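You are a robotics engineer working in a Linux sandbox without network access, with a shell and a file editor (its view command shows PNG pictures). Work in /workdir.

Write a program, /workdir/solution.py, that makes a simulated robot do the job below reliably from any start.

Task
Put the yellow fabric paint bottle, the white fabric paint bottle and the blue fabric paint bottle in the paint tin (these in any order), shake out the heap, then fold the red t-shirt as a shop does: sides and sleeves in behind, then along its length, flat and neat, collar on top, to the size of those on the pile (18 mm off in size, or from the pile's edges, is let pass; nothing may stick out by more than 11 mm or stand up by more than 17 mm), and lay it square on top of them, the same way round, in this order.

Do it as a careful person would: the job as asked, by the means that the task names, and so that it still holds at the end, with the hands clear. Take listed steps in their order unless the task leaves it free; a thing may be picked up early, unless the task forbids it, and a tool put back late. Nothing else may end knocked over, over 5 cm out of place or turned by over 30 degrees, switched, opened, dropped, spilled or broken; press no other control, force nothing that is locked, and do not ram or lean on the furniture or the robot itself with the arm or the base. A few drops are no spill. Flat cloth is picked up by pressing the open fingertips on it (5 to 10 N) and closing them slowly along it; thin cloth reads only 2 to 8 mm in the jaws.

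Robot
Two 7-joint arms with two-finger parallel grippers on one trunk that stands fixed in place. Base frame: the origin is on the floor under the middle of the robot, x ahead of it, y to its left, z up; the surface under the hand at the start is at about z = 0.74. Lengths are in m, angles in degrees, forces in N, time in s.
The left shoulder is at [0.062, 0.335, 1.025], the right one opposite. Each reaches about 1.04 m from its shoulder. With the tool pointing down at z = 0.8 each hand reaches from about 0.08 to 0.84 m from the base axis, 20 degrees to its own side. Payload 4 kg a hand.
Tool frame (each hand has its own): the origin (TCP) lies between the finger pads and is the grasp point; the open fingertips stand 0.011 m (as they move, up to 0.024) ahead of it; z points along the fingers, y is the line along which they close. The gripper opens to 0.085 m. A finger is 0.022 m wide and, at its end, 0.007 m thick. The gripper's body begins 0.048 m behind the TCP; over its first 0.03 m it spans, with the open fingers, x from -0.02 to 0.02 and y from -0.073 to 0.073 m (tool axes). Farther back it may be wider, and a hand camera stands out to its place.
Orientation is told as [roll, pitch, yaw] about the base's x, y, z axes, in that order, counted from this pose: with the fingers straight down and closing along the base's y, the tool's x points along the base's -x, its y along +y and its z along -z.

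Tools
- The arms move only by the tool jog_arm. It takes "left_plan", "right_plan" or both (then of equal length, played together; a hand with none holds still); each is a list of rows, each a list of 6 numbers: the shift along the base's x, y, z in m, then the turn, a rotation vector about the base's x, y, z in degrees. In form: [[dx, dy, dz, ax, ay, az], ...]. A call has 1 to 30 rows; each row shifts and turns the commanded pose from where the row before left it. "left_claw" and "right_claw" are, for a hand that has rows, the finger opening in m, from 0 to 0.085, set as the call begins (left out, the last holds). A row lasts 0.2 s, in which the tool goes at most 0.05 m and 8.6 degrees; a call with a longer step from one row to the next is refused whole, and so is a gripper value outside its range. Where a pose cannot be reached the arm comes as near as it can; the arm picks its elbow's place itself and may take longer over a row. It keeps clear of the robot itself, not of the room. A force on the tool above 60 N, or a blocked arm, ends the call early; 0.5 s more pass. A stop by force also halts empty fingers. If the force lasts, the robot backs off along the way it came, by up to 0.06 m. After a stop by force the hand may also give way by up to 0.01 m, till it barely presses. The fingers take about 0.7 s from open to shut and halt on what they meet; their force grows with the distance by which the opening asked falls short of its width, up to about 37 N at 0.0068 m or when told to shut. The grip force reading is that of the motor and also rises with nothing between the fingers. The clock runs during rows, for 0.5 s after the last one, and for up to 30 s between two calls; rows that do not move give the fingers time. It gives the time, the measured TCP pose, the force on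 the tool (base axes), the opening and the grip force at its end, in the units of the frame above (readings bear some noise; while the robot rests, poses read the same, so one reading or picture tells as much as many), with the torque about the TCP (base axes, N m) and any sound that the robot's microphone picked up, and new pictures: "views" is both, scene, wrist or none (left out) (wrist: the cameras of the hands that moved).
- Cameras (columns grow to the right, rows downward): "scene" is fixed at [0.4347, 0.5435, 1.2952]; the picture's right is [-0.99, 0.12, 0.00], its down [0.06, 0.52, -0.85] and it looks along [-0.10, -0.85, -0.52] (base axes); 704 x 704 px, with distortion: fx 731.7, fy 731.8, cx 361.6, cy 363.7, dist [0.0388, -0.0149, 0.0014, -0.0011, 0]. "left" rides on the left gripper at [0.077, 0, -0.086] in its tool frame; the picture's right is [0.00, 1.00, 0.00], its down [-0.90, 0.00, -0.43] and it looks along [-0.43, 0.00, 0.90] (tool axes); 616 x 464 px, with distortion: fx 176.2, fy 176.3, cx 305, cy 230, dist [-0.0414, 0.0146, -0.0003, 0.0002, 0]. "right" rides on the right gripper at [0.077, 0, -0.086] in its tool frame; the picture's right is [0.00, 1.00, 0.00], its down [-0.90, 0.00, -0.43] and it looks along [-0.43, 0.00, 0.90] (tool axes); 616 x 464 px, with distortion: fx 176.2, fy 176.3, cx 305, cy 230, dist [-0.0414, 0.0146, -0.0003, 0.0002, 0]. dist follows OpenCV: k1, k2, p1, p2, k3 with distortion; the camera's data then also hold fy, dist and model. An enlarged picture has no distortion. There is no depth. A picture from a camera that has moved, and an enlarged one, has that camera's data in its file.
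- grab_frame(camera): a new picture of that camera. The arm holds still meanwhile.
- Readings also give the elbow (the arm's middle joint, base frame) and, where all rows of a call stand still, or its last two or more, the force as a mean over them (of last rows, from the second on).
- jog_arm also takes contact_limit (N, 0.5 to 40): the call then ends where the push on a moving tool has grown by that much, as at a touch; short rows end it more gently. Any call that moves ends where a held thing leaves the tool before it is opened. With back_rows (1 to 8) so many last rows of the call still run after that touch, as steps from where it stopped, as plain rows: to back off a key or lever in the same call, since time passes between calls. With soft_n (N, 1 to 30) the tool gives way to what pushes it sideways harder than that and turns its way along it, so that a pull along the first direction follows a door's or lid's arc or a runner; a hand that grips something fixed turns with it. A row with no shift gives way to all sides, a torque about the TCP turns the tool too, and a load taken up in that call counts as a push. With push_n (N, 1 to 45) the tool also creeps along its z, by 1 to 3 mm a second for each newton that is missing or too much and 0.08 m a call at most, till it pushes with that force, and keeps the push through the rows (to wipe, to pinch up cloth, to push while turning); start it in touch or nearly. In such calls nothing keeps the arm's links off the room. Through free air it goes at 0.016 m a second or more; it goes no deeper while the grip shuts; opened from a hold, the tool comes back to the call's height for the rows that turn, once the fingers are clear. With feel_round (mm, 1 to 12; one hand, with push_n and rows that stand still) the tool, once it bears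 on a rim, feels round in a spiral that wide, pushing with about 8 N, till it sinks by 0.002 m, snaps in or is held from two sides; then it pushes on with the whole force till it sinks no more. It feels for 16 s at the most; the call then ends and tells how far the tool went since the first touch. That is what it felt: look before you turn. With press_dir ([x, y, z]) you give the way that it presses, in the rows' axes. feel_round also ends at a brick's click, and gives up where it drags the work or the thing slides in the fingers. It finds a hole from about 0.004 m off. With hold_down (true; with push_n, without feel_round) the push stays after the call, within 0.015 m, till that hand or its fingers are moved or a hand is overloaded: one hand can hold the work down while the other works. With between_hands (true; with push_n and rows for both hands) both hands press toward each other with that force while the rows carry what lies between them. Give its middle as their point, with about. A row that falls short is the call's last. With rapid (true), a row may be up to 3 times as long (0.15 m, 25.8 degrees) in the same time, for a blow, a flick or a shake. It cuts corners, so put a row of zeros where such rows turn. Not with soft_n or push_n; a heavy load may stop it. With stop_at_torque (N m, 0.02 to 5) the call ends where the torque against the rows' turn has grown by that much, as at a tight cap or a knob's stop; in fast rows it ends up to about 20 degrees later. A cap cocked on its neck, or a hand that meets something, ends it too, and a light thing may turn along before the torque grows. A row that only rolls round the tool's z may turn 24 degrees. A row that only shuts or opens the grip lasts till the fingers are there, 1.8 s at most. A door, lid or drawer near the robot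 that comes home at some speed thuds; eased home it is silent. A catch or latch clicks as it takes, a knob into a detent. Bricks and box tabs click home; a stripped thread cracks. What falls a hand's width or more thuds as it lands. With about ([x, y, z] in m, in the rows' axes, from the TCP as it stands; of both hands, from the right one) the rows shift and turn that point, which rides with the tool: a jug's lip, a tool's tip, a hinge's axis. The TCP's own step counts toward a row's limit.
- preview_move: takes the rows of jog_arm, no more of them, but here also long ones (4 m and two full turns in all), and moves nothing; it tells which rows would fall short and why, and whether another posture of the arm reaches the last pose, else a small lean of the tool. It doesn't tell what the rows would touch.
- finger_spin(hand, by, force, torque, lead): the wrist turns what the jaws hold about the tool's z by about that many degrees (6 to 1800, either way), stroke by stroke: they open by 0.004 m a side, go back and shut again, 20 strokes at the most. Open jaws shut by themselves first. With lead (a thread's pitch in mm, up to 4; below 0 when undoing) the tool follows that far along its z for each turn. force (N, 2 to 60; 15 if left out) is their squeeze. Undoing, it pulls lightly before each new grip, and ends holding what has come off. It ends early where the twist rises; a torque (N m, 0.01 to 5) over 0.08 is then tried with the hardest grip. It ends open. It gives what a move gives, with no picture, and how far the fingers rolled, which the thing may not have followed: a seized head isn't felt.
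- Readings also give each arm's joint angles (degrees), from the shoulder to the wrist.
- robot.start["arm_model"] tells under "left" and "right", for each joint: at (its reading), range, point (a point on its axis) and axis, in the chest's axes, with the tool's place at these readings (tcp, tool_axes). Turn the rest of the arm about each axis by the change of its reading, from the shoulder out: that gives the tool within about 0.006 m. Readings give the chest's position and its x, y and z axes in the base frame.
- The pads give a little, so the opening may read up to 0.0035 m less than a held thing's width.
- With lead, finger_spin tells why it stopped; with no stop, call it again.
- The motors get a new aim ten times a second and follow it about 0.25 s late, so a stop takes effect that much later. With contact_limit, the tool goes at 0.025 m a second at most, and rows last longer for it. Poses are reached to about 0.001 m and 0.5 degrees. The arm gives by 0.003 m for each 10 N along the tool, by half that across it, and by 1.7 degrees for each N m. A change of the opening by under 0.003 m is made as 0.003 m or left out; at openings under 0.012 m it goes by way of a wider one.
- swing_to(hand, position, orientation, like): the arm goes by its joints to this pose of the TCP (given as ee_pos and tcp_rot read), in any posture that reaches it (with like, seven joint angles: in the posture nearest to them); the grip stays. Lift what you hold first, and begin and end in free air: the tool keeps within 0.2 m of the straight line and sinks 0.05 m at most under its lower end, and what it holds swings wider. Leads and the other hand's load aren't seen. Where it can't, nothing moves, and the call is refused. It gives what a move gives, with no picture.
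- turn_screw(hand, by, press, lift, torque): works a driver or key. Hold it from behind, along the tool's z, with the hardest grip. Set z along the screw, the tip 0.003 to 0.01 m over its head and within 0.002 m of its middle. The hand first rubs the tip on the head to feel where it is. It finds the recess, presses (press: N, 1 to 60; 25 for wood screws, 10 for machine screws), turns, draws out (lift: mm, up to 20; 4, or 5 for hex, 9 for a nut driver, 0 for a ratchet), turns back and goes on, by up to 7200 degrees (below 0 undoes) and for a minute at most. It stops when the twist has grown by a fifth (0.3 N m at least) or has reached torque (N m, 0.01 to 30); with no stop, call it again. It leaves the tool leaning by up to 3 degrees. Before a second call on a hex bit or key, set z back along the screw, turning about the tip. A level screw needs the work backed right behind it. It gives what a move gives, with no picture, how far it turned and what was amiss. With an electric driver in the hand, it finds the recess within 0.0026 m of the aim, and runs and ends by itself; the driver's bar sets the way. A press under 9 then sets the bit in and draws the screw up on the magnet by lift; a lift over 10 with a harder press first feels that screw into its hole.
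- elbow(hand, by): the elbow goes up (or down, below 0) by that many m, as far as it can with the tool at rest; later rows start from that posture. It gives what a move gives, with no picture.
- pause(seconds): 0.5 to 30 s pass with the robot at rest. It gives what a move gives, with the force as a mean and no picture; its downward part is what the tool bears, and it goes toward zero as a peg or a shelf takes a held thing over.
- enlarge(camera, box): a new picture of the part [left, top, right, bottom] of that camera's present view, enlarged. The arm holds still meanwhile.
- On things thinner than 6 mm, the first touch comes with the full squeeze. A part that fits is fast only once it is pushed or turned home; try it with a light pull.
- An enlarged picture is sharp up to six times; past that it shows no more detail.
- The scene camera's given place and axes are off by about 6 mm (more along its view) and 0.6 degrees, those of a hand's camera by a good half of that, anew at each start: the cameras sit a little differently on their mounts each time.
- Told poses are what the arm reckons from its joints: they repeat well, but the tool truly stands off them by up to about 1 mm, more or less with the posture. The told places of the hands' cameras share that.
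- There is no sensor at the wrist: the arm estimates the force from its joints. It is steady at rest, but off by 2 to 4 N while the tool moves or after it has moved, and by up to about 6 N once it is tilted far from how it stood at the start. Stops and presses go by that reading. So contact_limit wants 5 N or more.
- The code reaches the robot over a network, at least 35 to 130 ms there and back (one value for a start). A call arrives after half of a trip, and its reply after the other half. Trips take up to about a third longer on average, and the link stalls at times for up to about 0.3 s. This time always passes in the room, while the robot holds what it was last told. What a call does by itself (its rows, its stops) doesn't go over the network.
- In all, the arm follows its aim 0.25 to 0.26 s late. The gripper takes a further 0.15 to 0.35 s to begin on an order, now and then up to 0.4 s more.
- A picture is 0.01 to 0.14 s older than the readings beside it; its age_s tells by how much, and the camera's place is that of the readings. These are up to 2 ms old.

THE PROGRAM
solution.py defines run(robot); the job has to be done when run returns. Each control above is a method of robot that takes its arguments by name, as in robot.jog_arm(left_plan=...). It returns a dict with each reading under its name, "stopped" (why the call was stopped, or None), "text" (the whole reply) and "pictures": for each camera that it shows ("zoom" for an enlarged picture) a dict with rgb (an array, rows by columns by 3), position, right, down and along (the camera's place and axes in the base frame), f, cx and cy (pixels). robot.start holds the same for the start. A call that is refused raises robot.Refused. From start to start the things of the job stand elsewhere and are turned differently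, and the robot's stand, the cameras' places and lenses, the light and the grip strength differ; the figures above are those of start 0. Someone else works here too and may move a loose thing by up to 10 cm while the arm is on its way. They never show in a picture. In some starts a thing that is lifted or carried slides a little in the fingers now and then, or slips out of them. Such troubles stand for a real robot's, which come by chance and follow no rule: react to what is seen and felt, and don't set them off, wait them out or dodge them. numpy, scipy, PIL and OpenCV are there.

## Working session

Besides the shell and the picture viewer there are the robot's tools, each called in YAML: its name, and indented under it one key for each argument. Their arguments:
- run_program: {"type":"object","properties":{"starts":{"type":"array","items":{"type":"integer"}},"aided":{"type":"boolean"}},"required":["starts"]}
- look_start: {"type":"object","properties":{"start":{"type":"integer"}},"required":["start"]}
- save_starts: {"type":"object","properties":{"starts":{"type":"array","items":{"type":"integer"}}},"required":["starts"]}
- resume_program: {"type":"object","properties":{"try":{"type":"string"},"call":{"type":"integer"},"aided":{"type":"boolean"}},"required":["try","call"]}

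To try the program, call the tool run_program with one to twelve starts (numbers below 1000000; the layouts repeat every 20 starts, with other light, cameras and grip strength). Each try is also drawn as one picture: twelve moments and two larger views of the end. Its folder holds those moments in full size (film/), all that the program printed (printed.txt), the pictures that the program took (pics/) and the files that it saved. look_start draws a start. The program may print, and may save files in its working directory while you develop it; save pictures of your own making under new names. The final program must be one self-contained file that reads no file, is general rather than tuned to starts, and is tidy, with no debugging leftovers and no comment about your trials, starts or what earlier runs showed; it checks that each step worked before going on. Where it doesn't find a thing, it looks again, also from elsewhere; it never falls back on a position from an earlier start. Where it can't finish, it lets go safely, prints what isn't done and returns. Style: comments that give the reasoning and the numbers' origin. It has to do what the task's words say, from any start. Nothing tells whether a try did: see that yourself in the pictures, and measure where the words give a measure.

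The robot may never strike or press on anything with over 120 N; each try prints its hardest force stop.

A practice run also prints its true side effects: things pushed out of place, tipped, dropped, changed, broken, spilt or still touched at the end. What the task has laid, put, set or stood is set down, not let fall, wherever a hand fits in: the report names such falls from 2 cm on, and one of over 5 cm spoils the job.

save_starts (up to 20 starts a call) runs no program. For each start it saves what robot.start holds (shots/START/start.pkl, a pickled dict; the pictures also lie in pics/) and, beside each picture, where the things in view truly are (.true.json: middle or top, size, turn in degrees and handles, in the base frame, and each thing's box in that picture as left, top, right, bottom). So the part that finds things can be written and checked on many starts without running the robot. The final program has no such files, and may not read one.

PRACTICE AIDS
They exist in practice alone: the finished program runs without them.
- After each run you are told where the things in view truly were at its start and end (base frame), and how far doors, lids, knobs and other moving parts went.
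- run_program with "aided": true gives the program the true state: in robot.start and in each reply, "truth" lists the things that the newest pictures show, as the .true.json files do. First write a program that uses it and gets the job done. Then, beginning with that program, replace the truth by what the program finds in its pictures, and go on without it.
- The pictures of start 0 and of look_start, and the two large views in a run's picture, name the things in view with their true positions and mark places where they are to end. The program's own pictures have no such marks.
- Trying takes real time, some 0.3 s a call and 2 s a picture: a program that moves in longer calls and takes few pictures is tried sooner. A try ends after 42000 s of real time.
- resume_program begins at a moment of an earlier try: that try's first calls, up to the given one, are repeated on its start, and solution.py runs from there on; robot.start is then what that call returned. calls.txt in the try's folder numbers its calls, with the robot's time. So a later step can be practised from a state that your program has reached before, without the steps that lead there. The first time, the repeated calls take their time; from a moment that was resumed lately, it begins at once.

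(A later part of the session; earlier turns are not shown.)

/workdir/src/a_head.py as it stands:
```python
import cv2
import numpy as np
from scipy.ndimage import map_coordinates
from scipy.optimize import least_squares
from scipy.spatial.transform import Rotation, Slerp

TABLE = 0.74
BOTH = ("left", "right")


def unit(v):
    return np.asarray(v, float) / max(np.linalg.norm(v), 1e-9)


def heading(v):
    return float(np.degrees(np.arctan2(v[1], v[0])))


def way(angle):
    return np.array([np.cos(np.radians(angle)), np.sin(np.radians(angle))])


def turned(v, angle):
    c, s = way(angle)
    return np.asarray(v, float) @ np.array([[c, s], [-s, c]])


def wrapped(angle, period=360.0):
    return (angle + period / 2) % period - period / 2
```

```bash
cd /workdir; grep -v "^[0-9]* [a-z]" runs/012_start20/log.txt | grep -v "  shirt" | cut -c1-170; for s in 33 36 25; do echo == $s; grep -E "^(bottle|locate|SLIP|missing|Trace|again)" runs/012_start$s/log.txt | cut -c1-150; done; grep -E "^(9[0-9]|10[0-9]|11[0-9]) jog" runs/012_start20/log.txt | cut -c1-160
```

```text
      true paint tin [0.387, 0.006] -86.0
VARIANT {'job': <function cheap at 0x7f7b2d0b0860>, 'views': 0}
locate white (([0.386, 0.01 ]), 93, ([ 0.506, -0.026]))
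bottle white (([ 0.512, -0.03 ]), -180) 0.03
again [ 0.512 -0.03 ]
tin [0.386 0.01 ] 93 None
locate white (([0.386, 0.01 ]), 94, ([0.379, 0.025]))
locate yellow (([0.386, 0.01 ]), 93, ([0.497, 0.062]))
bottle yellow (([0.501, 0.06 ]), -90) 0.03
again [0.502 0.058]
tin [0.386 0.01 ] 93 (([0.389, 0.007]), 93)
locate yellow (([0.386, 0.01 ]), 93, ([0.384, 0.054]))
locate blue (([0.386, 0.01 ]), 94, ([0.583, 0.023]))
bottle blue (([0.589, 0.021]), 0) 0.028
again [0.589 0.021]
tin [0.386 0.01 ] 94 None
locate blue (([0.387, 0.01 ]), 93, ([ 0.389, -0.026]))
missing []
      true folded green t-shirt [0.397, -0.675] -91.0
      true shirt tray [0.401, -0.675] -92.0
pile (([ 0.393 , -0.6741]), (-1.3)) (([ 0.3949, -0.6731]), (-1.7))
      true folded green t-shirt [0.392, -0.675] -91.0
      true shirt tray [0.396, -0.674] -92.0
      true folded green t-shirt [0.387, -0.865] -89.0
      true shirt tray [0.391, -0.865] -90.0
pile (([ 0.383 , -0.8599]), (1.6)) (([ 0.383 , -0.8788]), (0.5))
      true folded green t-shirt [0.384, -0.865] -89.0
pile (([ 0.3803, -0.8588]), (1.5)) (([ 0.3826, -0.8777]), (0.7))
mount [ 0.0019 -0.0033 -0.      0.0013  0.0006  0.0004]
pile (([ 0.3844, -0.8603]), (1.8)) (([ 0.387 , -0.8601]), (-0.1))
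      true shirt tray [0.389, -0.865] -90.0
      true folded green t-shirt [0.382, -0.865] -89.0
      true shirt tray [0.787, -0.377] 149.0
      true folded green t-shirt [0.79, -0.371] 150.0
      true shirt tray [0.764, -0.257] 105.0
      true folded green t-shirt [0.771, -0.255] 106.0
pile (([ 0.7693, -0.2544]), (-163.8)) (([ 0.7626, -0.257 ]), (-165.2))
      true shirt tray [0.763, -0.257] 105.0
      true folded green t-shirt [0.769, -0.255] 106.0
      true shirt tray [0.473, -0.717] -98.0
      true folded green t-shirt [0.466, -0.716] -97.0
      true shirt tray [0.395, -0.672] -92.0
      true folded green t-shirt [0.388, -0.672] -91.0
      true shirt tray [0.396, -0.672] -92.0
      true folded green t-shirt [0.389, -0.672] -91.0
pile (([ 0.389 , -0.6743]), (-0.9)) (([ 0.3927, -0.673 ]), (-1.7))
== 33
locate white (([ 0.367, -0.062]), 69, ([ 0.502, -0.03 ]))
bottle white (([ 0.506, -0.028]), 90) 0.032
again [ 0.505 -0.025]
locate white (([ 0.367, -0.062]), 70, ([ 0.363, -0.09 ]))
locate yellow (([ 0.367, -0.063]), 69, ([0.497, 0.06 ]))
bottle yellow (([0.501, 0.063]), -90) 0.03
again [0.501 0.066]
locate yellow (([ 0.367, -0.063]), 69, ([ 0.379, -0.03 ]))
locate blue (([ 0.365, -0.062]), 69, ([ 0.67 , -0.005]))
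bottle blue (([0.691, 0.008]), 120) 0.065
locate blue (([ 0.365, -0.062]), 69, ([ 0.67 , -0.005]))
bottle blue (([0.691, 0.008]), 120) 0.065
locate blue (([ 0.366, -0.062]), 69, ([0.665, 0.055]))
bottle blue (([0.693, 0.073]), 153) 0.067
locate blue (([ 0.365, -0.062]), 68, ([0.667, 0.054]))
bottle blue (([0.695, 0.072]), 153) 0.064
locate blue (([ 0.365, -0.062]), 69, ([0.665, 0.055]))
bottle blue (([0.694, 0.073]), 153) 0.067
locate blue (([ 0.366, -0.062]), 69, ([0.665, 0.055]))
bottle blue (([0.694, 0.073]), 153) 0.067
locate blue (([ 0.365, -0.061]), 69, ([0.666, 0.055]))
bottle blue (([0.693, 0.073]), 153) 0.064
locate blue (([ 0.366, -0.062]), 69, ([0.664, 0.056]))
bottle blue (([0.694, 0.073]), 153) 0.067
missing ['blue']
== 36
locate white (([ 0.348, -0.051]), 62, ([0.652, 0.082]))
bottle white (([0.67 , 0.104]), 162) 0.07
locate white (([ 0.349, -0.051]), 62, ([0.653, 0.081]))
bottle white (([0.67 , 0.104]), 162) 0.072
locate white (([ 0.348, -0.051]), 62, ([0.654, 0.08 ]))
bottle white (([0.67 , 0.104]), 162) 0.07
locate white (([ 0.348, -0.051]), 62, ([0.652, 0.081]))
bottle white (([0.67 , 0.104]), 162) 0.072
locate white (([ 0.347, -0.051]), 62, ([0.653, 0.081]))
bottle white (([0.671, 0.104]), 162) 0.072
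locate white (([ 0.349, -0.051]), 63, ([0.654, 0.08 ]))
bottle white (([0.67 , 0.104]), 162) 0.07
locate white (([ 0.347, -0.051]), 63, ([0.653, 0.08 ]))
bottle white (([0.67 , 0.104]), 159) 0.07
locate white (([ 0.347, -0.051]), 62, ([0.652, 0.082]))
bottle white (([0.671, 0.104]), 162) 0.072
locate yellow (([ 0.346, -0.052]), 62, ([0.494, 0.061]))
bottle yellow (([0.491, 0.059]), -90) 0.03
again [0.492 0.063]
SLIPPED
locate yellow (([ 0.347, -0.051]), 63, ([0.419, 0.096]))
bottle yellow (([0.414, 0.102]), 151) 0.068
locate yellow (([ 0.346, -0.051]), 61, ([0.423, 0.098]))
bottle yellow (([0.42 , 0.099]), 0) 0.03
again [0.42 0.1 ]
locate yellow (([ 0.346, -0.052]), 62, ([ 0.367, -0.017]))
locate blue (([ 0.346, -0.051]), 62, ([0.586, 0.035]))
bottle blue (([0.583, 0.034]), -90) 0.03
again [0.585 0.038]
locate blue (([ 0.346, -0.052]), 62, ([ 0.328, -0.087]))
missing ['white']
Traceback (most recent call last):
== 25
locate white (([0.346, 0.015]), 68, ([ 0.504, -0.063]))
bottle white (([ 0.499, -0.062]), -90) 0.034
again [ 0.499 -0.061]
locate white (([0.346, 0.015]), 68, ([0.345, 0.027]))
locate yellow (([0.346, 0.015]), 69, ([0.725, 0.06 ]))
bottle yellow (([0.724, 0.066]), 74) 0.062
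locate yellow (([0.346, 0.015]), 68, ([0.722, 0.055]))
bottle yellow (([0.72 , 0.062]), -180) 0.054
locate yellow (([0.348, 0.013]), 69, ([0.654, 0.034]))
bottle yellow (([0.656, 0.06 ]), -180) 0.054
locate yellow (([0.347, 0.013]), 67, ([0.654, 0.034]))
bottle yellow (([0.656, 0.06 ]), -180) 0.054
locate yellow (([0.347, 0.013]), 68, ([0.656, 0.033]))
bottle yellow (([0.656, 0.06 ]), -180) 0.056
locate yellow (([0.347, 0.013]), 68, ([0.655, 0.034]))
bottle yellow (([0.656, 0.06 ]), -180) 0.056
locate yellow (([0.347, 0.013]), 68, ([0.654, 0.034]))
bottle yellow (([0.656, 0.06 ]), -180) 0.056
locate yellow (([0.347, 0.013]), 68, ([0.655, 0.034]))
bottle yellow (([0.656, 0.06 ]), -180) 0.054
locate blue (([0.346, 0.015]), 68, ([ 0.583, -0.014]))
bottle blue (([ 0.576, -0.012]), 90) 0.03
again [ 0.577 -0.01 ]
SLIPPED
locate blue (([0.346, 0.015]), 68, ([ 0.546, -0.053]))
bottle blue (([ 0.547, -0.055]), -117) 0.065
locate blue (([0.346, 0.015]), 68, ([ 0.545, -0.057]))
bottle blue (([ 0.546, -0.059]), 141) 0.066
locate blue (([0.346, 0.015]), 68, ([ 0.555, -0.068]))
bottle blue (([ 0.549, -0.066]), -90) 0.028
again [ 0.549 -0.066]
locate blue (([0.346, 0.015]), 68, ([ 0.334, -0.027]))
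missing ['yellow']
90 jog_a t=155.2 real=456   | r [0.477, -0.331, 1.174] F[-0.6, 1.0, 0.6] w0.0853
92 jog_a t=157.7 real=465   | r [0.478, -0.33, 1.174] F[-0.7, 1.2, 0.0] w0.0853
94 jog_a t=162.1 real=477   | r [0.304, -0.876, 1.105] F[-1.5, 1.5, 0.0] w0.0853
96 jog_a t=164.8 real=485   | r [0.363, -0.701, 1.103] F[-0.4, 0.5, -0.8] w0.0853
98 jog_a t=168.6 real=495 {'right_claw': 0.026}  | r [0.539, -0.86, 0.785] F[-2.2, 2.4, 0.4] w0.026
99 jog_a t=169.8 real=499 {'contact_limit': 8}  | r [0.54, -0.86, 0.772] F[-0.4, 0.5, 0.6] w0.026
100 jog_a t=171.2 real=505 {'right_claw': 0}  | r [0.54, -0.86, 0.772] F[0.9, 1.0, 0.7] w0.0052
101 jog_a t=177.9 real=548   | r [0.711, -0.51, 0.772] F[-4.3, -0.8, 3.6] w0.0048
102 jog_a t=180.0 real=563   | r [0.618, -0.301, 0.772] F[3.7, 1.3, 2.8] w0.0048
103 jog_a t=181.2 real=567 {'right_claw': 0.022}  | r [0.617, -0.302, 0.771] F[-0.3, 1.6, 0.6] w0.022
104 jog_a t=183.2 real=572   | r [0.617, -0.301, 0.9] F[0.3, 0.6, -0.7] w0.022
105 jog_a t=186.1 real=577   | r [0.685, -0.261, 1.103] F[-1.3, 0.3, -1.3] w0.022
107 jog_a t=189.4 real=586 {'right_claw': 0.026}  | r [0.614, -0.297, 0.787] F[-1.0, 0.9, 0.2] w0.026
108 jog_a t=191.4 real=591 {'contact_limit': 8}  | r [0.615, -0.296, 0.771] F[-1.1, 1.8, 2.1] w0.026
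109 jog_a t=192.9 real=598 {'right_claw': 0}  | r [0.615, -0.296, 0.771] F[0.1, 1.1, 1.9] w0.0048
110 jog_a t=200.3 real=658   | r [0.623, -0.74, 0.771] F[0.3, 0.3, 0.3] w0.0048
111 jog_a t=202.4 real=671   | r [0.546, -0.678, 0.771] F[-1.9, 1.5, 1.2] w0.0048
112 jog_a t=203.7 real=676 {'right_claw': 0.022}  | r [0.547, -0.678, 0.771] F[-0.5, 0.5, -0.4] w0.022
113 jog_a t=204.9 real=680   | r [0.547, -0.678, 0.902] F[-1.0, 1.7, -1.0] w0.022
114 jog_a t=208.0 real=688   | r [0.362, -0.7, 1.104] F[0.7, 0.8, -1.1] w0.022
116 jog_a t=210.3 real=697 {'left_claw': 0.085, 'right_claw': 0.085}  | l [0.5, 0.201, 1.024] F[-1.5, -1.1, 1.3] w0.0853 | r [0.478, -0.329, 1.173] F[-1.8, 1.1,
```

```bash
cd /workdir; ls; ls src dev; wc -l src/*; cat mk.sh; ls runs | tail -20
```

```text
dev
mk.sh
pics
runs
shots
solution.py
src
start0
v
dev:
base0.py
base1.py
c_shape_old.py
cam.py
crop.py
dbg.py
ds.py
fit.py
kin.py
m.py
mock.py
mont.py
old_c_shape.py
st.py
t6.py
tab.py
tv.py
w1.py
w2.py
w3.py
w4.py
w5.py
w6.py
wr.py
x1.py

src:
a_head.py
b_view.py
c2_things.py
c_shape.py
d_move.py
e_table.py
f_cloth.py
g_fold.py
   31 src/a_head.py
  124 src/b_view.py
  153 src/c2_things.py
  133 src/c_shape.py
  157 src/d_move.py
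  222 src/e_table.py
  256 src/f_cloth.py
  197 src/g_fold.py
 1273 total
#!/bin/bash
cd /workdir; cat src/a_head.py src/b_view.py src/c_shape.py src/c2_things.py src/d_move.py src/e_table.py src/f_cloth.py src/g_fold.py dev/dbg.py "$@" > solution.py
008_start0
008_start1
008_start2
008_start5
008_start6
008_start7
009_start6
010_start7
011_start0
011_start1
011_start14
011_start15
011_start6
011_start8
012_start20
012_start25
012_start27
012_start33
012_start36
012_start39
```

```bash
cd /workdir; cat src/a_head.py src/b_view.py src/c_shape.py
```

```text
import cv2
import numpy as np
from scipy.ndimage import map_coordinates
from scipy.optimize import least_squares
from scipy.spatial.transform import Rotation, Slerp

TABLE = 0.74
BOTH = ("left", "right")


def unit(v):
    return np.asarray(v, float) / max(np.linalg.norm(v), 1e-9)


def heading(v):
    return float(np.degrees(np.arctan2(v[1], v[0])))


def way(angle):
    return np.array([np.cos(np.radians(angle)), np.sin(np.radians(angle))])


def turned(v, angle):
    c, s = way(angle)
    return np.asarray(v, float) @ np.array([[c, s], [-s, c]])


def wrapped(angle, period=360.0):
    return (angle + period / 2) % period - period / 2


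# ---------------------------------------------------------------- pictures

CELL = 0.002
ORIGIN = np.array([0.16, -1.02])
GRID = ORIGIN + CELL * np.stack(np.meshgrid(np.arange(440), np.arange(640), indexing="ij"), -1)


def on_table(places):
    """The table's near edge is at x = 0.225 and its left edge at y = 0.235."""
    return (places[..., 0] > 0.235) & (places[..., 1] < 0.22)


def project(picture, points):
    """Pixels of base-frame points; far outside the picture for points behind the lens."""
    rel = np.asarray(points, float) - picture["position"]
    depth = rel @ picture["along"]
    x, y = (rel @ picture[k] / np.maximum(depth, 1e-3) for k in ("right", "down"))
    r2 = x * x + y * y
    if picture.get("dist") is not None and len(picture["dist"]):
        k1, k2, p1, p2, k3 = picture["dist"]
        gain = 1 + k1 * r2 + k2 * r2 ** 2 + k3 * r2 ** 3
        x, y = (x * gain + 2 * p1 * x * y + p2 * (r2 + 2 * x * x),
                y * gain + p1 * (r2 + 2 * y * y) + 2 * p2 * x * y)
    pixels = np.stack([picture["cx"] + picture["f"] * x,
                       picture["cy"] + (picture.get("fy") or picture["f"]) * y], -1)
    pixels[(depth < 1e-3) | (r2 > 6)] = -1e4
    return pixels


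def top_view(picture, height):
    """The picture redrawn on GRID as if all in it lay at that height; black where unseen."""
    pixels = project(picture, np.dstack([GRID, np.full(GRID.shape[:2], height)]))
    return cv2.remap(np.ascontiguousarray(picture["rgb"]), pixels.astype(np.float32), None,
                     cv2.INTER_LINEAR)


def channels(rgb):
    return np.moveaxis(cv2.GaussianBlur(rgb.astype(np.float32), (3, 3), 0), -1, 0)


def is_red(rgb):
    """Red cloth has green about as low as blue; in wood, green lies midway to red."""
    r, g, b = channels(rgb)
    return (r > 1.45 * g + 4) & (g - b < 0.22 * (r - b)) & (r > 1.3 * b)


def is_print(rgb):
    """The star and the lettering: far more green than the red cloth has."""
    r, g, _ = channels(rgb)
    return g > 0.62 * r


def is_yellow(rgb):
    r, g, b = channels(rgb)
    return (g > 1.9 * b + 3) & (g > 0.7 * r)


def is_blue(rgb):
    r, g, b = channels(rgb)
    return (b > 1.7 * r + 3) & (b > 1.25 * g)


def is_grey(rgb):
    """Blue is about 1.05 of green in the tin and the white bottle, 0.86 in the pale board."""
    r, g, b = channels(rgb)
    return (b > 0.96 * g) & (b > 0.9 * r) & (r > 0.8 * g) & (g > 8)


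def is_pale(rgb):
    """Blue is 0.8 of red in the tray, 0.57 in the table; the mat has more green than red."""
    r, g, b = channels(rgb)
    return (b > 0.68 * r) & (r > 0.95 * g) & (g > 8)


def is_green(rgb):
    """Red and blue add up to 1.4 times green in the pile's top shirt, 1.7 times in the mat."""
    r, g, b = channels(rgb)
    return (r + b < 1.56 * g) & (r < 0.85 * g)


def is_mat(rgb):
    r, g, b = channels(rgb)
    return (r < g) & (b < 1.03 * g) & on_table(GRID) & ~grown(opened(is_green(rgb), 4), 4)


def morphed(mask, operation, cells):
    return cv2.morphologyEx(mask.astype(np.uint8), operation, np.ones((2 * cells + 1, 2 * cells + 1))) > 0


def grown(mask, cells):
    return morphed(mask, cv2.MORPH_DILATE, cells)


def opened(mask, cells):
    return morphed(mask, cv2.MORPH_OPEN, cells)


def closed(mask, cells):
    return morphed(mask, cv2.MORPH_CLOSE, cells)


def largest_patch(mask):
    """The largest connected patch of a mask with its holes filled, and its outline in metres."""
    outlines = cv2.findContours(mask.astype(np.uint8), cv2.RETR_EXTERNAL, cv2.CHAIN_APPROX_NONE)[0]
    patch = np.zeros(mask.shape, np.uint8)
    if not outlines:
        return patch > 0, np.zeros((0, 2))
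    outline = max(outlines, key=cv2.contourArea)
    cv2.drawContours(patch, [outline], -1, 1, -1)
    return patch > 0, ORIGIN + CELL * outline[:, 0, ::-1]


def sample(field, points, origin=ORIGIN):
    cells = (np.asarray(points) - origin) / CELL
    return map_coordinates(field, np.moveaxis(cells, -1, 0).reshape(2, -1), order=1,
                           mode="nearest").reshape(cells.shape[:-1])


def signed_distance(mask):
    """Metres to the mask's edge, negative inside."""
    inside, outside = (cv2.distanceTransform(m.astype(np.uint8), cv2.DIST_L2, 5) for m in (mask, ~mask))
    return CELL * np.where(mask, 0.5 - inside, outside - 0.5)


# ---------------------------------------------------------------- the shirt's shape

# The shirt's pattern as it lies flat: (up from the hem, sideways from the middle).
HALF_PATTERN = [(0, 0), (0, 0.172), (0.272, 0.175), (0.26, 0.215), (0.35, 0.275), (0.425, 0.155),
                (0.465, 0.066), (0.472, 0.056), (0.459, 0.03), (0.455, 0)]
PATTERN = np.array(HALF_PATTERN + [(v, -u) for v, u in HALF_PATTERN[-2:0:-1]])
HEM, CUFF = PATTERN[1], PATTERN[4]


def pattern_edge():
    """Points every 6 mm round the pattern, and the outward normals there."""
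    points, normals = [], []
    for a, b in zip(PATTERN, np.roll(PATTERN, -1, 0)):
        count = max(1, round(np.linalg.norm(b - a) / 0.006))
        points += [a + (b - a) * (k + 0.5) / count for k in range(count)]
        normals += [turned(unit(b - a), 90)] * count
    return np.array(points), np.array(normals)


EDGE, OUTWARDS = pattern_edge()
BOTTOM, SIDES, YOKE = EDGE[:, 0] == 0, (EDGE[:, 0] > 0) & (EDGE[:, 0] < 0.22), EDGE[:, 0] > 0.425
# Any crease looks like the straight hem or side, so those count half as much as the top edge.
EDGE_WEIGHT = np.where(EDGE[:, 0] > 0.25, 1.0, 0.5)
EDGE_WEIGHT /= EDGE_WEIGHT.sum()
COVER = 12.0


class Lie:
    """How a thing lies on the table: the place of its origin and the heading of its axis.

    The shirt's origin is the middle of its hem, and its axis runs from there to the collar.
    """

    def __init__(self, origin, axis):
        self.origin, self.axis = np.array(origin, float), wrapped(axis)

    def place(self, spot):
        return self.origin + turned(spot, self.axis)

    def spot(self, place):
        return turned(np.asarray(place) - self.origin, -self.axis)


class Shirt:
    """What a top view shows of the red shirt, and the lie of the pattern that its outline fits best."""

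    def __init__(self, view):
        self.view = view
        self.mask, self.outline = largest_patch(opened(closed(is_red(view), 1), 1))
        self.points, self.field = GRID[self.mask], signed_distance(self.mask)
        self.area, self.lie = len(self.points) * CELL ** 2, None

    def fitting(self, lie, slack=0.008):
        """For each edge point of the pattern: is there cloth just inside it and none just outside?"""
        return ((sample(self.field, lie.place(EDGE - slack * OUTWARDS)) < 0)
                & (sample(self.field, lie.place(EDGE + slack * OUTWARDS)) > 0))

    def refined(self, lie):
        for slack in (0.014, 0.008):
            edge = EDGE[self.fitting(lie, slack)]
            if len(edge) > 10:
                x = least_squares(lambda x: sample(self.field, Lie(x[:2], x[2]).place(edge)), [*lie.origin, lie.axis],
                                  x_scale=[0.01, 0.01, 2], diff_step=1e-4, loss="cauchy", f_scale=0.004, max_nfev=20).x
                lie = Lie(x[:2], x[2])
        return lie

    def guesses(self):
        """The best place of the pattern for each heading, by correlation on a 6 mm grid."""
        coarse = np.pad(cv2.GaussianBlur(self.mask.astype(np.float32), (0, 0), 3)[::3, ::3], 30)
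        rims = np.r_[EDGE - 0.012 * OUTWARDS, EDGE + 0.012 * OUTWARDS]
        found = []
        for axis in range(-180, 180, 4):
            def cells(spots):
                return np.round(turned(spots - [0.24, 0], axis) / (3 * CELL) + 55).astype(np.int32)
            kernel = np.zeros((111, 111), np.float32)
            cv2.fillPoly(kernel, [cells(PATTERN)[:, ::-1]], COVER * (3 * CELL) ** 2)
            np.add.at(kernel, tuple(cells(rims).T), np.r_[EDGE_WEIGHT, -EDGE_WEIGHT])
            _, score, _, (column, row) = cv2.minMaxLoc(cv2.filter2D(coarse, -1, kernel, borderType=cv2.BORDER_CONSTANT))
            found.append((score, Lie(ORIGIN + 3 * CELL * (np.array([row, column]) - 30) - 0.24 * way(axis), axis)))
        peaks = [now for k, now in enumerate(found) if now[0] >= max(found[k - 1][0], found[(k + 1) % len(found)][0])]
        return [lie for _, lie in sorted(peaks, key=lambda pair: -pair[0])[:8]]

    def stray(self, lie):
        """The area of cloth that lies outside the pattern."""
        inside = np.zeros(self.mask.shape, np.uint8)
        cv2.fillPoly(inside, [np.round((lie.place(EDGE + 0.004 * OUTWARDS) - ORIGIN) / CELL).astype(np.int32)[:, ::-1]], 1)
        return (self.mask & (inside == 0)).sum() * CELL ** 2

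    def match(self, guesses=None):
        def score(lie):
            return (EDGE_WEIGHT @ np.mean([self.fitting(lie, slack) for slack in (0.006, 0.012, 0.024)], 0)
                    - COVER * self.stray(lie))
        guesses = guesses or self.guesses()
        self.lie = max(guesses + [self.refined(lie) for lie in guesses], key=score)
        return self

    def shows(self, part, slack=0.008):
        """The share of a part of the pattern's edge that lies where it should."""
        return self.fitting(self.lie, slack)[part].mean()

    def tip(self, near, direction, radius, depth):
        """The middle of the cloth within `depth` of its farthest point that way, round about `near`."""
        distance = np.linalg.norm(self.points - near, axis=1)
        about = self.points[distance <= max(radius, distance.min())]
        farthest = about[(about @ direction).argmax()]
        return self.points[np.linalg.norm(self.points - farthest, axis=1) < depth].mean(0)

    def hem_corner(self, side):
        return self.tip(self.lie.place(HEM * [1, side]), turned([-1, side], self.lie.axis), 0.07, 0.004)

    def cuff(self, side):
        return self.tip(self.lie.place(CUFF * [1, side]), turned([0.3, side], self.lie.axis), 0.15, 0.035)

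    def hem_is_free(self):
        """Both hem corners lie near their places, with a straight edge between them and sides behind."""
        corners = np.array([self.hem_corner(side) for side in (1, -1)])
        return (np.linalg.norm(self.lie.spot(corners) - HEM * [[1, 1], [1, -1]], axis=1).max() < 0.06
                and 0.26 < np.linalg.norm(corners[0] - corners[1]) < 0.37
                and abs(sample(self.field, np.linspace(*corners, 20))).max() < 0.025
                and self.shows(SIDES, 0.03) > 0.6)

    def yoke_is_free(self):
        return self.area > 0.075 and self.shows(YOKE, 0.012) > 0.5

    def shows_print(self):
        """Whether the print is on top: seen where the pattern has it, well inside the outline."""
        chest = (abs(self.lie.spot(GRID) - [0.29, 0]) < [0.09, 0.06]).all(-1) & (self.field < -0.015)
        return (is_print(self.view) & chest).sum() > 60

    def lies_flat(self):
        return (not self.shows_print() and min(self.shows(part, 0.014) for part in (BOTTOM, SIDES, YOKE)) > 0.85)
```

```bash
cd /workdir; cat src/c2_things.py src/d_move.py
```

```text
# ---------------------------------------------------------------- the other things

TIN_SIZE, TIN_RIM = np.array([0.14, 0.09]), TABLE + 0.035
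TRAY_SIZE, TRAY_RIM = np.array([0.31, 0.27]), TABLE + 0.015
PILE_SIZE, PILE_TOP = np.array([0.244, 0.215]), TABLE + 0.047
BOTTLE_MIDDLE = TABLE + 0.05
HUES = {"yellow": is_yellow, "blue": is_blue}


def convex_patch(places):
    patch = np.zeros(GRID.shape[:2], np.uint8)
    if len(places):
        cv2.fillConvexPoly(patch, cv2.convexHull(np.round((places - ORIGIN) / CELL).astype(np.int32)[:, ::-1]), 1)
    return patch > 0


def bounding_box(outline, axis=None):
    """The rectangle round an outline along that axis, or else along the tightest one's long side."""
    if axis is None:
        _, (first, second), angle = cv2.minAreaRect(outline.astype(np.float32))
        axis = angle + 90 * (second > first)
    low, high = (bound(turned(outline, -axis), 0) for bound in (np.min, np.max))
    return Lie(turned((low + high) / 2, axis), axis), high - low + CELL


def sides(outline, lie, along):
    """How far left (first row) and right (second row) an outline reaches at places along a lie's axis."""
    spots = lie.spot(outline)
    return np.array([[bound(spots[abs(spots[:, 0] - v) < 0.006, 1], default=0) for v in along]
                     for bound in (max, min)])


def squared_box(outline, axis):
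    """The rectangle round a folded shirt whose axis runs midway between the shirt's two sides."""
    for _ in range(3):
        box, size = bounding_box(outline, axis)
        along = np.linspace(-0.36, 0.36, 13) * size[0]
        axis += np.degrees(np.arctan(np.polyfit(along, sides(outline, box, along).mean(0), 1)[0]))
    return bounding_box(outline, axis)


def fitted_box(patch, size, guess):
    """A rectangle of known size fitted to a patch's edge; None if under half of it agrees."""
    steps = np.linspace(-0.42, 0.42, 20)
    edge = size * np.array([p for s in steps for side in (-0.5, 0.5) for p in ((s, side), (side, s))])
    field = signed_distance(patch)

    def misses(x):
        return sample(field, Lie(x[:2], x[2]).place(edge))
    x = [*guess.origin, guess.axis]
    for scale in (0.01, 0.003):
        x = least_squares(misses, x, x_scale=[0.01, 0.01, 4], loss="cauchy", f_scale=scale).x
    return Lie(x[:2], x[2]) if (abs(misses(x)) < 0.004).mean() > 0.5 else None


def over_table(picture, height):
    """Where in a top view at that height the table lies behind, not the floor or the robot."""
    eye = np.array(picture["position"])
    return on_table(eye[:2] + (GRID - eye[:2]) * (eye[2] - TABLE) / (eye[2] - height))


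def find_tin(picture):
    """The tin is the largest patch of bluish grey on the table."""
    patch, outline = largest_patch(opened(closed(is_grey(top_view(picture, TIN_RIM))
                                                 & over_table(picture, TIN_RIM), 1), 1))
    if patch.sum() * CELL ** 2 < 0.6 * TIN_SIZE.prod():
        return None
    return fitted_box(patch, TIN_SIZE, bounding_box(outline)[0])


def white_parts(picture, view, height, tin):
    """Outside the tin, whatever is grey; inside it, what is brighter than its floor round about."""
    light = cv2.GaussianBlur(view[..., 2].astype(np.float32), (0, 0), 1.5)
    labels = closed(grown(is_yellow(view) | is_blue(view), 3), 8)
    grey = is_grey(view) & ~labels & (light > np.median(light[(light > 0) & on_table(GRID)]))
    if tin is None:
        return [grey]
    corners = tin.place(TIN_SIZE / 2 * [[1, 1], [1, -1], [-1, -1], [-1, 1]])
    eye = np.array(picture["position"])
    hidden = grown(convex_patch(np.concatenate([eye[:2] + (corners - eye[:2]) * (eye[2] - height) / (eye[2] - z)
                                                for z in (TABLE, TIN_RIM)])), 1)
    floor = cv2.morphologyEx(light, cv2.MORPH_OPEN, np.ones((19, 19)))
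    return [grey & ~hidden, grey & hidden & (light > 1.3 * floor) & (light > 0.6 * light[grey].max(initial=0))]


def find_bottle(picture, colour, tin, height=BOTTLE_MIDDLE):
    """A bottle's image at that height: its middle, its heading to the nozzle, and its length."""
    view = top_view(picture, height)
    free = over_table(picture, height) & (GRID[..., 1] > -0.45) & ~largest_patch(closed(is_red(view), 7))[0]
    masks = white_parts(picture, view, height, tin) if colour == "white" else [HUES[colour](view)]
    for mask in masks:
        body = largest_patch(opened(closed(mask & free, 1), 3))[0]
        if 0.0003 < body.sum() * CELL ** 2 < 0.004:
            whole = convex_patch(GRID[opened(mask, 1) & free & grown(body, 12)])
            box, size = bounding_box(largest_patch(whole)[1])
            nozzle_ahead = box.spot(GRID[whole].mean(0))[0] < 0
            return Lie(GRID[body].mean(0), box.axis + 180 * (not nozzle_ahead)), size[0]
    return None, 0


def find_pile(picture):
    """The top shirt's middle and its heading to the collar, which is the end away from its star."""
    view = top_view(picture, PILE_TOP)
    outline = largest_patch(opened(closed(is_green(view), 1), 2))[1]
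    patch = convex_patch(outline)
    star = GRID[is_yellow(view) & patch]
    if len(star) < 50 or abs(patch.sum() * CELL ** 2 / PILE_SIZE.prod() - 0.92) > 0.2:
        return None
    return squared_box(outline, heading(GRID[patch].mean(0) - star.mean(0)))[0]


def find_tray(picture, pile):
    """The tray is the pale patch round the pile."""
    view = top_view(picture, TRAY_RIM)
    around = (abs(pile.spot(GRID)) < TRAY_SIZE / 2 + 0.02).all(-1)
    under_pile = (abs(pile.spot(GRID)) < TRAY_SIZE / 2 - 0.012).all(-1)
    return fitted_box(largest_patch(opened(is_pale(view) & around | under_pile, 1))[0], TRAY_SIZE, pile)


def remounted(picture, error):
    """The picture with its camera shifted (m) and turned (rad) by `error`, in the camera's own axes."""
    axes = np.array([picture[k] for k in ("right", "down", "along")])
    right, down, along = Rotation.from_rotvec(error[3:]).as_matrix().T @ axes
    return dict(picture, position=picture["position"] + error[:3] @ axes, right=right, down=down, along=along)


def mount_error(pictures):
    """How a hand's camera sits on its mount: the error that makes the mat the same square in all views."""
    edges = []
    for picture in pictures:
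        view = top_view(picture, TABLE)
        outline = largest_patch(opened(is_mat(view), 3))[1]
        pixels = project(picture, np.c_[outline, np.full(len(outline), TABLE)])[::3]
        edges.append(np.c_[(pixels - [picture["cx"], picture["cy"]]) / picture["f"], np.ones(len(pixels))])
    box, size = bounding_box(outline)
    spread = np.repeat([0.0035, np.radians(0.35)], 3)               # the cameras' stated tolerance

    def misses(x):
        mat, off = Lie(x[6:8], x[8]), [x[:6] / spread * 0.003]
        for picture, edge in zip(pictures, edges):
            eye = remounted(picture, x[:6])
            rays = edge @ [eye["right"], eye["down"], eye["along"]]
            places = eye["position"][:2] + rays[:, :2] * (TABLE - eye["position"][2]) / rays[:, 2:]
            off.append(abs(mat.spot(places)).max(1) - x[9] / 2)
        return np.concatenate(off)
    x = np.r_[np.zeros(6), box.origin, box.axis, size.mean()]
    limit = np.r_[3 * spread, np.full(4, np.inf)]
    for scale in (0.004, 0.001):
        x = least_squares(misses, x, bounds=(-limit, limit), x_scale=[*spread, 0.003, 0.003, 0.5, 0.003],
                          loss="cauchy", f_scale=scale).x
    return x[:6] if (abs(misses(x)) < 0.002).mean() > 0.6 else np.zeros(6)


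# ---------------------------------------------------------------- moving the arms

FINGERTIP = 0.024                  # the shut fingertips stand this far ahead of the TCP
UPPER_ARM, FOREARM, HAND = 0.42, 0.314, 0.309 + FINGERTIP      # lengths from the arm model
READING_ZERO = np.diag([-1.0, 1.0, -1.0])     # the tool's axes at a reading of [0, 0, 0]
DOWN = np.diag([1.0, -1.0, -1.0])             # fingers down, camera towards +x
STILL = [0.0] * 6


def stop(xy, z, yaw, lean=(0.0, 0.0)):
    """A waypoint: the fingertips' place, the camera's heading, and the fingers' lean in degrees."""
    return np.array([xy[0], xy[1], z, yaw, lean[0], lean[1]], float)


def leaned(lean):
    return Rotation.from_rotvec([lean[1], -lean[0], 0], degrees=True).as_matrix()


def spun(yaw):
    return Rotation.from_euler("z", yaw, degrees=True).as_matrix() @ DOWN


class Arms:
    """Both arms, moved along waypoints."""

    def __init__(self, robot):
        self.robot, self.state = robot, robot.start
        chest = np.array(robot.start["chest position"])
        self.shoulder = {hand: chest + robot.start["arm_model"][hand]["point"][1] for hand in BOTH}
        self.yaw = {hand: 0.0 for hand in BOTH}
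        self.mount = {hand: np.zeros(6) for hand in BOTH}

    def bearing(self, hand, xy):
        return heading(np.asarray(xy[:2]) - self.shoulder[hand][:2])

    def reach(self, hand, xy):
        return np.linalg.norm(np.asarray(xy[:2]) - self.shoulder[hand][:2])

    def width(self, hand):
        return self.state[hand + "_width"]

    def measured(self, hand):
        axes = Rotation.from_euler("xyz", self.state[hand + "_tcp_rot"], degrees=True).as_matrix()
        return np.array(self.state[hand + "_ee_pos"]), axes @ READING_ZERO

    def here(self, hand, up=0.0):
        """The waypoint at which the hand stands, or one straight above it."""
        tcp, axes = self.measured(hand)
        fingers = axes[:, 2]
        lean = unit(fingers[:2]) * np.degrees(np.arccos(np.clip(-fingers[2], -1, 1)))
        yaw = heading((leaned(lean).T @ axes)[:, 0])
        tip = tcp + FINGERTIP * fingers
        return stop(tip, tip[2] + up, self.yaw[hand] + wrapped(yaw - self.yaw[hand]), lean)

    def pose(self, hand, point):
        """TCP and axes for a waypoint, the fingers leaning out or in only as far as reach demands.

        That keeps the elbow bent by 35 to 140 degrees (wrist 0.27 to 0.70 m from the shoulder)
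        and the wrist 14 degrees short of its limit.
        """
        extra = np.array(sorted(np.arange(-40, 90, 0.5), key=abs))
        leans = point[4:] + extra[:, None] * way(self.bearing(hand, point))
        size = np.maximum(np.linalg.norm(leans, axis=1), 1e-6)
        fingers = np.c_[leans * (np.sin(np.radians(size)) / size)[:, None], -np.cos(np.radians(size))]
        wrist = point[:3] - HAND * fingers - self.shoulder[hand]
        span, flat = np.linalg.norm(wrist, axis=1), np.linalg.norm(wrist[:, :2], axis=1)
        slope = np.arctan2(wrist[:, 2], flat) - np.arccos(
            np.clip((span ** 2 + FOREARM ** 2 - UPPER_ARM ** 2) / (2 * span * FOREARM), -1, 1))
        forearm = np.c_[wrist[:, :2] * (np.cos(slope) / flat)[:, None], np.sin(slope)]
        fits = (span > 0.27) & (span < 0.70) & ((forearm * fingers).sum(1) > np.cos(np.radians(103)))
        k = fits.argmax() if fits.any() else span.argmin()
        return point[:3] - FINGERTIP * fingers[k], leaned(leans[k]) @ spun(point[3])

    def jaws_across(self, hand, xy, across, later=()):
        """The camera heading that makes the jaws close along `across` with the least wrist roll.

        `later` lists (place, further turn) that the hand is to reach with the same grip.
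        """
        def roll(yaw):
            return max(abs(yaw + turn - self.bearing(hand, place)) for place, turn in ((xy, 0), *later))
        return min((wrapped(across + 90, 180) + k for k in (-180, 0, 180)), key=roll)

    def level_lean(self, hand, xy, yaw, least=0):
        """A lean about the jaws' own line, so that both fingertips meet the table together."""
        outwards = way(yaw) * np.sign(way(yaw) @ way(self.bearing(hand, xy)))
        for size in sorted(range(-30, 56, 2), key=lambda size: abs(size - least)):
            point = stop(xy, TABLE + 0.01, yaw, size * outwards)
            if abs(self.pose(hand, point)[1][2, 1]) < 0.02:
                break
        return point[4:]

    def rows(self, paths, step):
        """Rows for the hands, in step with each other, each within a row's limits."""
        tracks = {}
        for hand, path in paths.items():
            tracks[hand] = [self.here(hand)] + list(path)
        poses = {hand: [self.measured(hand)] for hand in paths}
        for leg in range(len(next(iter(paths.values())))):
            change = [track[leg + 1] - track[leg] for track in tracks.values()]
            count = max(int(max(np.linalg.norm(c[:3]) / 0.006, np.linalg.norm(c[3:]))) for c in change) + 1
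            for (hand, track), c in zip(tracks.items(), change):
                poses[hand] += [self.pose(hand, track[leg] + c * (k + 1) / count) for k in range(count)]
        turn = 8.4 * max(1, step / 0.05)
        pace = 1e-6
        for track in poses.values():
            places, axes = np.array([p for p, _ in track]), Rotation.from_matrix([r for _, r in track])
            pace = np.maximum(pace, np.maximum(np.linalg.norm(np.diff(places, axis=0), axis=1) / step,
                                               np.degrees((axes[1:] * axes[:-1].inv()).magnitude()) / turn))
        clock = np.r_[0, np.cumsum(pace)]
        ticks = np.linspace(0, clock[-1], int(clock[-1]) + 2)
        plans = {}
        for hand, track in poses.items():
            places = np.array([np.interp(ticks, clock, c) for c in np.array([p for p, _ in track]).T]).T
            axes = Slerp(clock, Rotation.from_matrix([r for _, r in track]))(ticks)
            plans[hand] = np.c_[np.diff(places, axis=0),
                                (axes[1:] * axes[:-1].inv()).as_rotvec(degrees=True)].tolist()
        return plans

    def jog(self, plans, claws=None, **options):
        options.update({hand + "_plan": plan for hand, plan in plans.items()})
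        options.update({hand + "_claw": width for hand, width in (claws or {}).items()})
        self.state = self.robot.jog_arm(**options)
        return not self.state["stopped"]

    def move(self, paths, step=0.049, claws=None, rest=0, **options):
        """Follow a list of waypoints with each hand, `step` metres a row. False if stopped."""
        plans = {hand: plan + [STILL] * rest for hand, plan in self.rows(paths, step).items()}
        if step > 0.05:
            options["rapid"] = True
        for hand, path in paths.items():
            self.yaw[hand] = (self.here(hand)[3] + path[-1][3]) / 2     # within half a turn of any stop
        return all(self.jog({hand: plan[first:first + 30] for hand, plan in plans.items()}, claws, **options)
                   for first in range(0, len(next(iter(plans.values()))), 30))

    def grip(self, claws, **options):
        return self.jog({hand: [STILL] for hand in claws}, claws, **options)

    def swing(self, hand, point, like):
        tcp, axes = self.pose(hand, point)
        reading = Rotation.from_matrix(axes @ READING_ZERO).as_euler("xyz", degrees=True)
        self.state = self.robot.swing_to(hand=hand, position=tcp.tolist(), orientation=reading.tolist(), like=like)
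        self.yaw[hand] = point[3]

    def look(self, hand, middle, half, height):
        """An enlarged picture of a rectangle of the table from where that hand's camera is now."""
        tcp, axes = self.measured(hand)
        camera = dict(self.robot.start["pictures"][hand], position=tcp + axes @ [0.077, 0, -0.086],
                      right=axes[:, 1], down=axes @ [-0.903, 0, -0.43], along=axes @ [-0.43, 0, 0.903])
        rows, columns = camera["rgb"].shape[:2]
        corners = np.asarray(middle) + half * np.array([[1, 1], [1, -1], [-1, 1], [-1, -1]])
        pixels = project(camera, np.c_[corners, np.full(4, height)])
        first = np.clip(pixels.min(0), 0, [columns - 40, rows - 40])
        last = np.clip(pixels.max(0), first + 39, [columns - 1, rows - 1])
        reply = self.robot.enlarge(camera=hand, box=[int(n) for n in (*first, *last)])
        return remounted(reply["pictures"]["zoom"], self.mount[hand])
```

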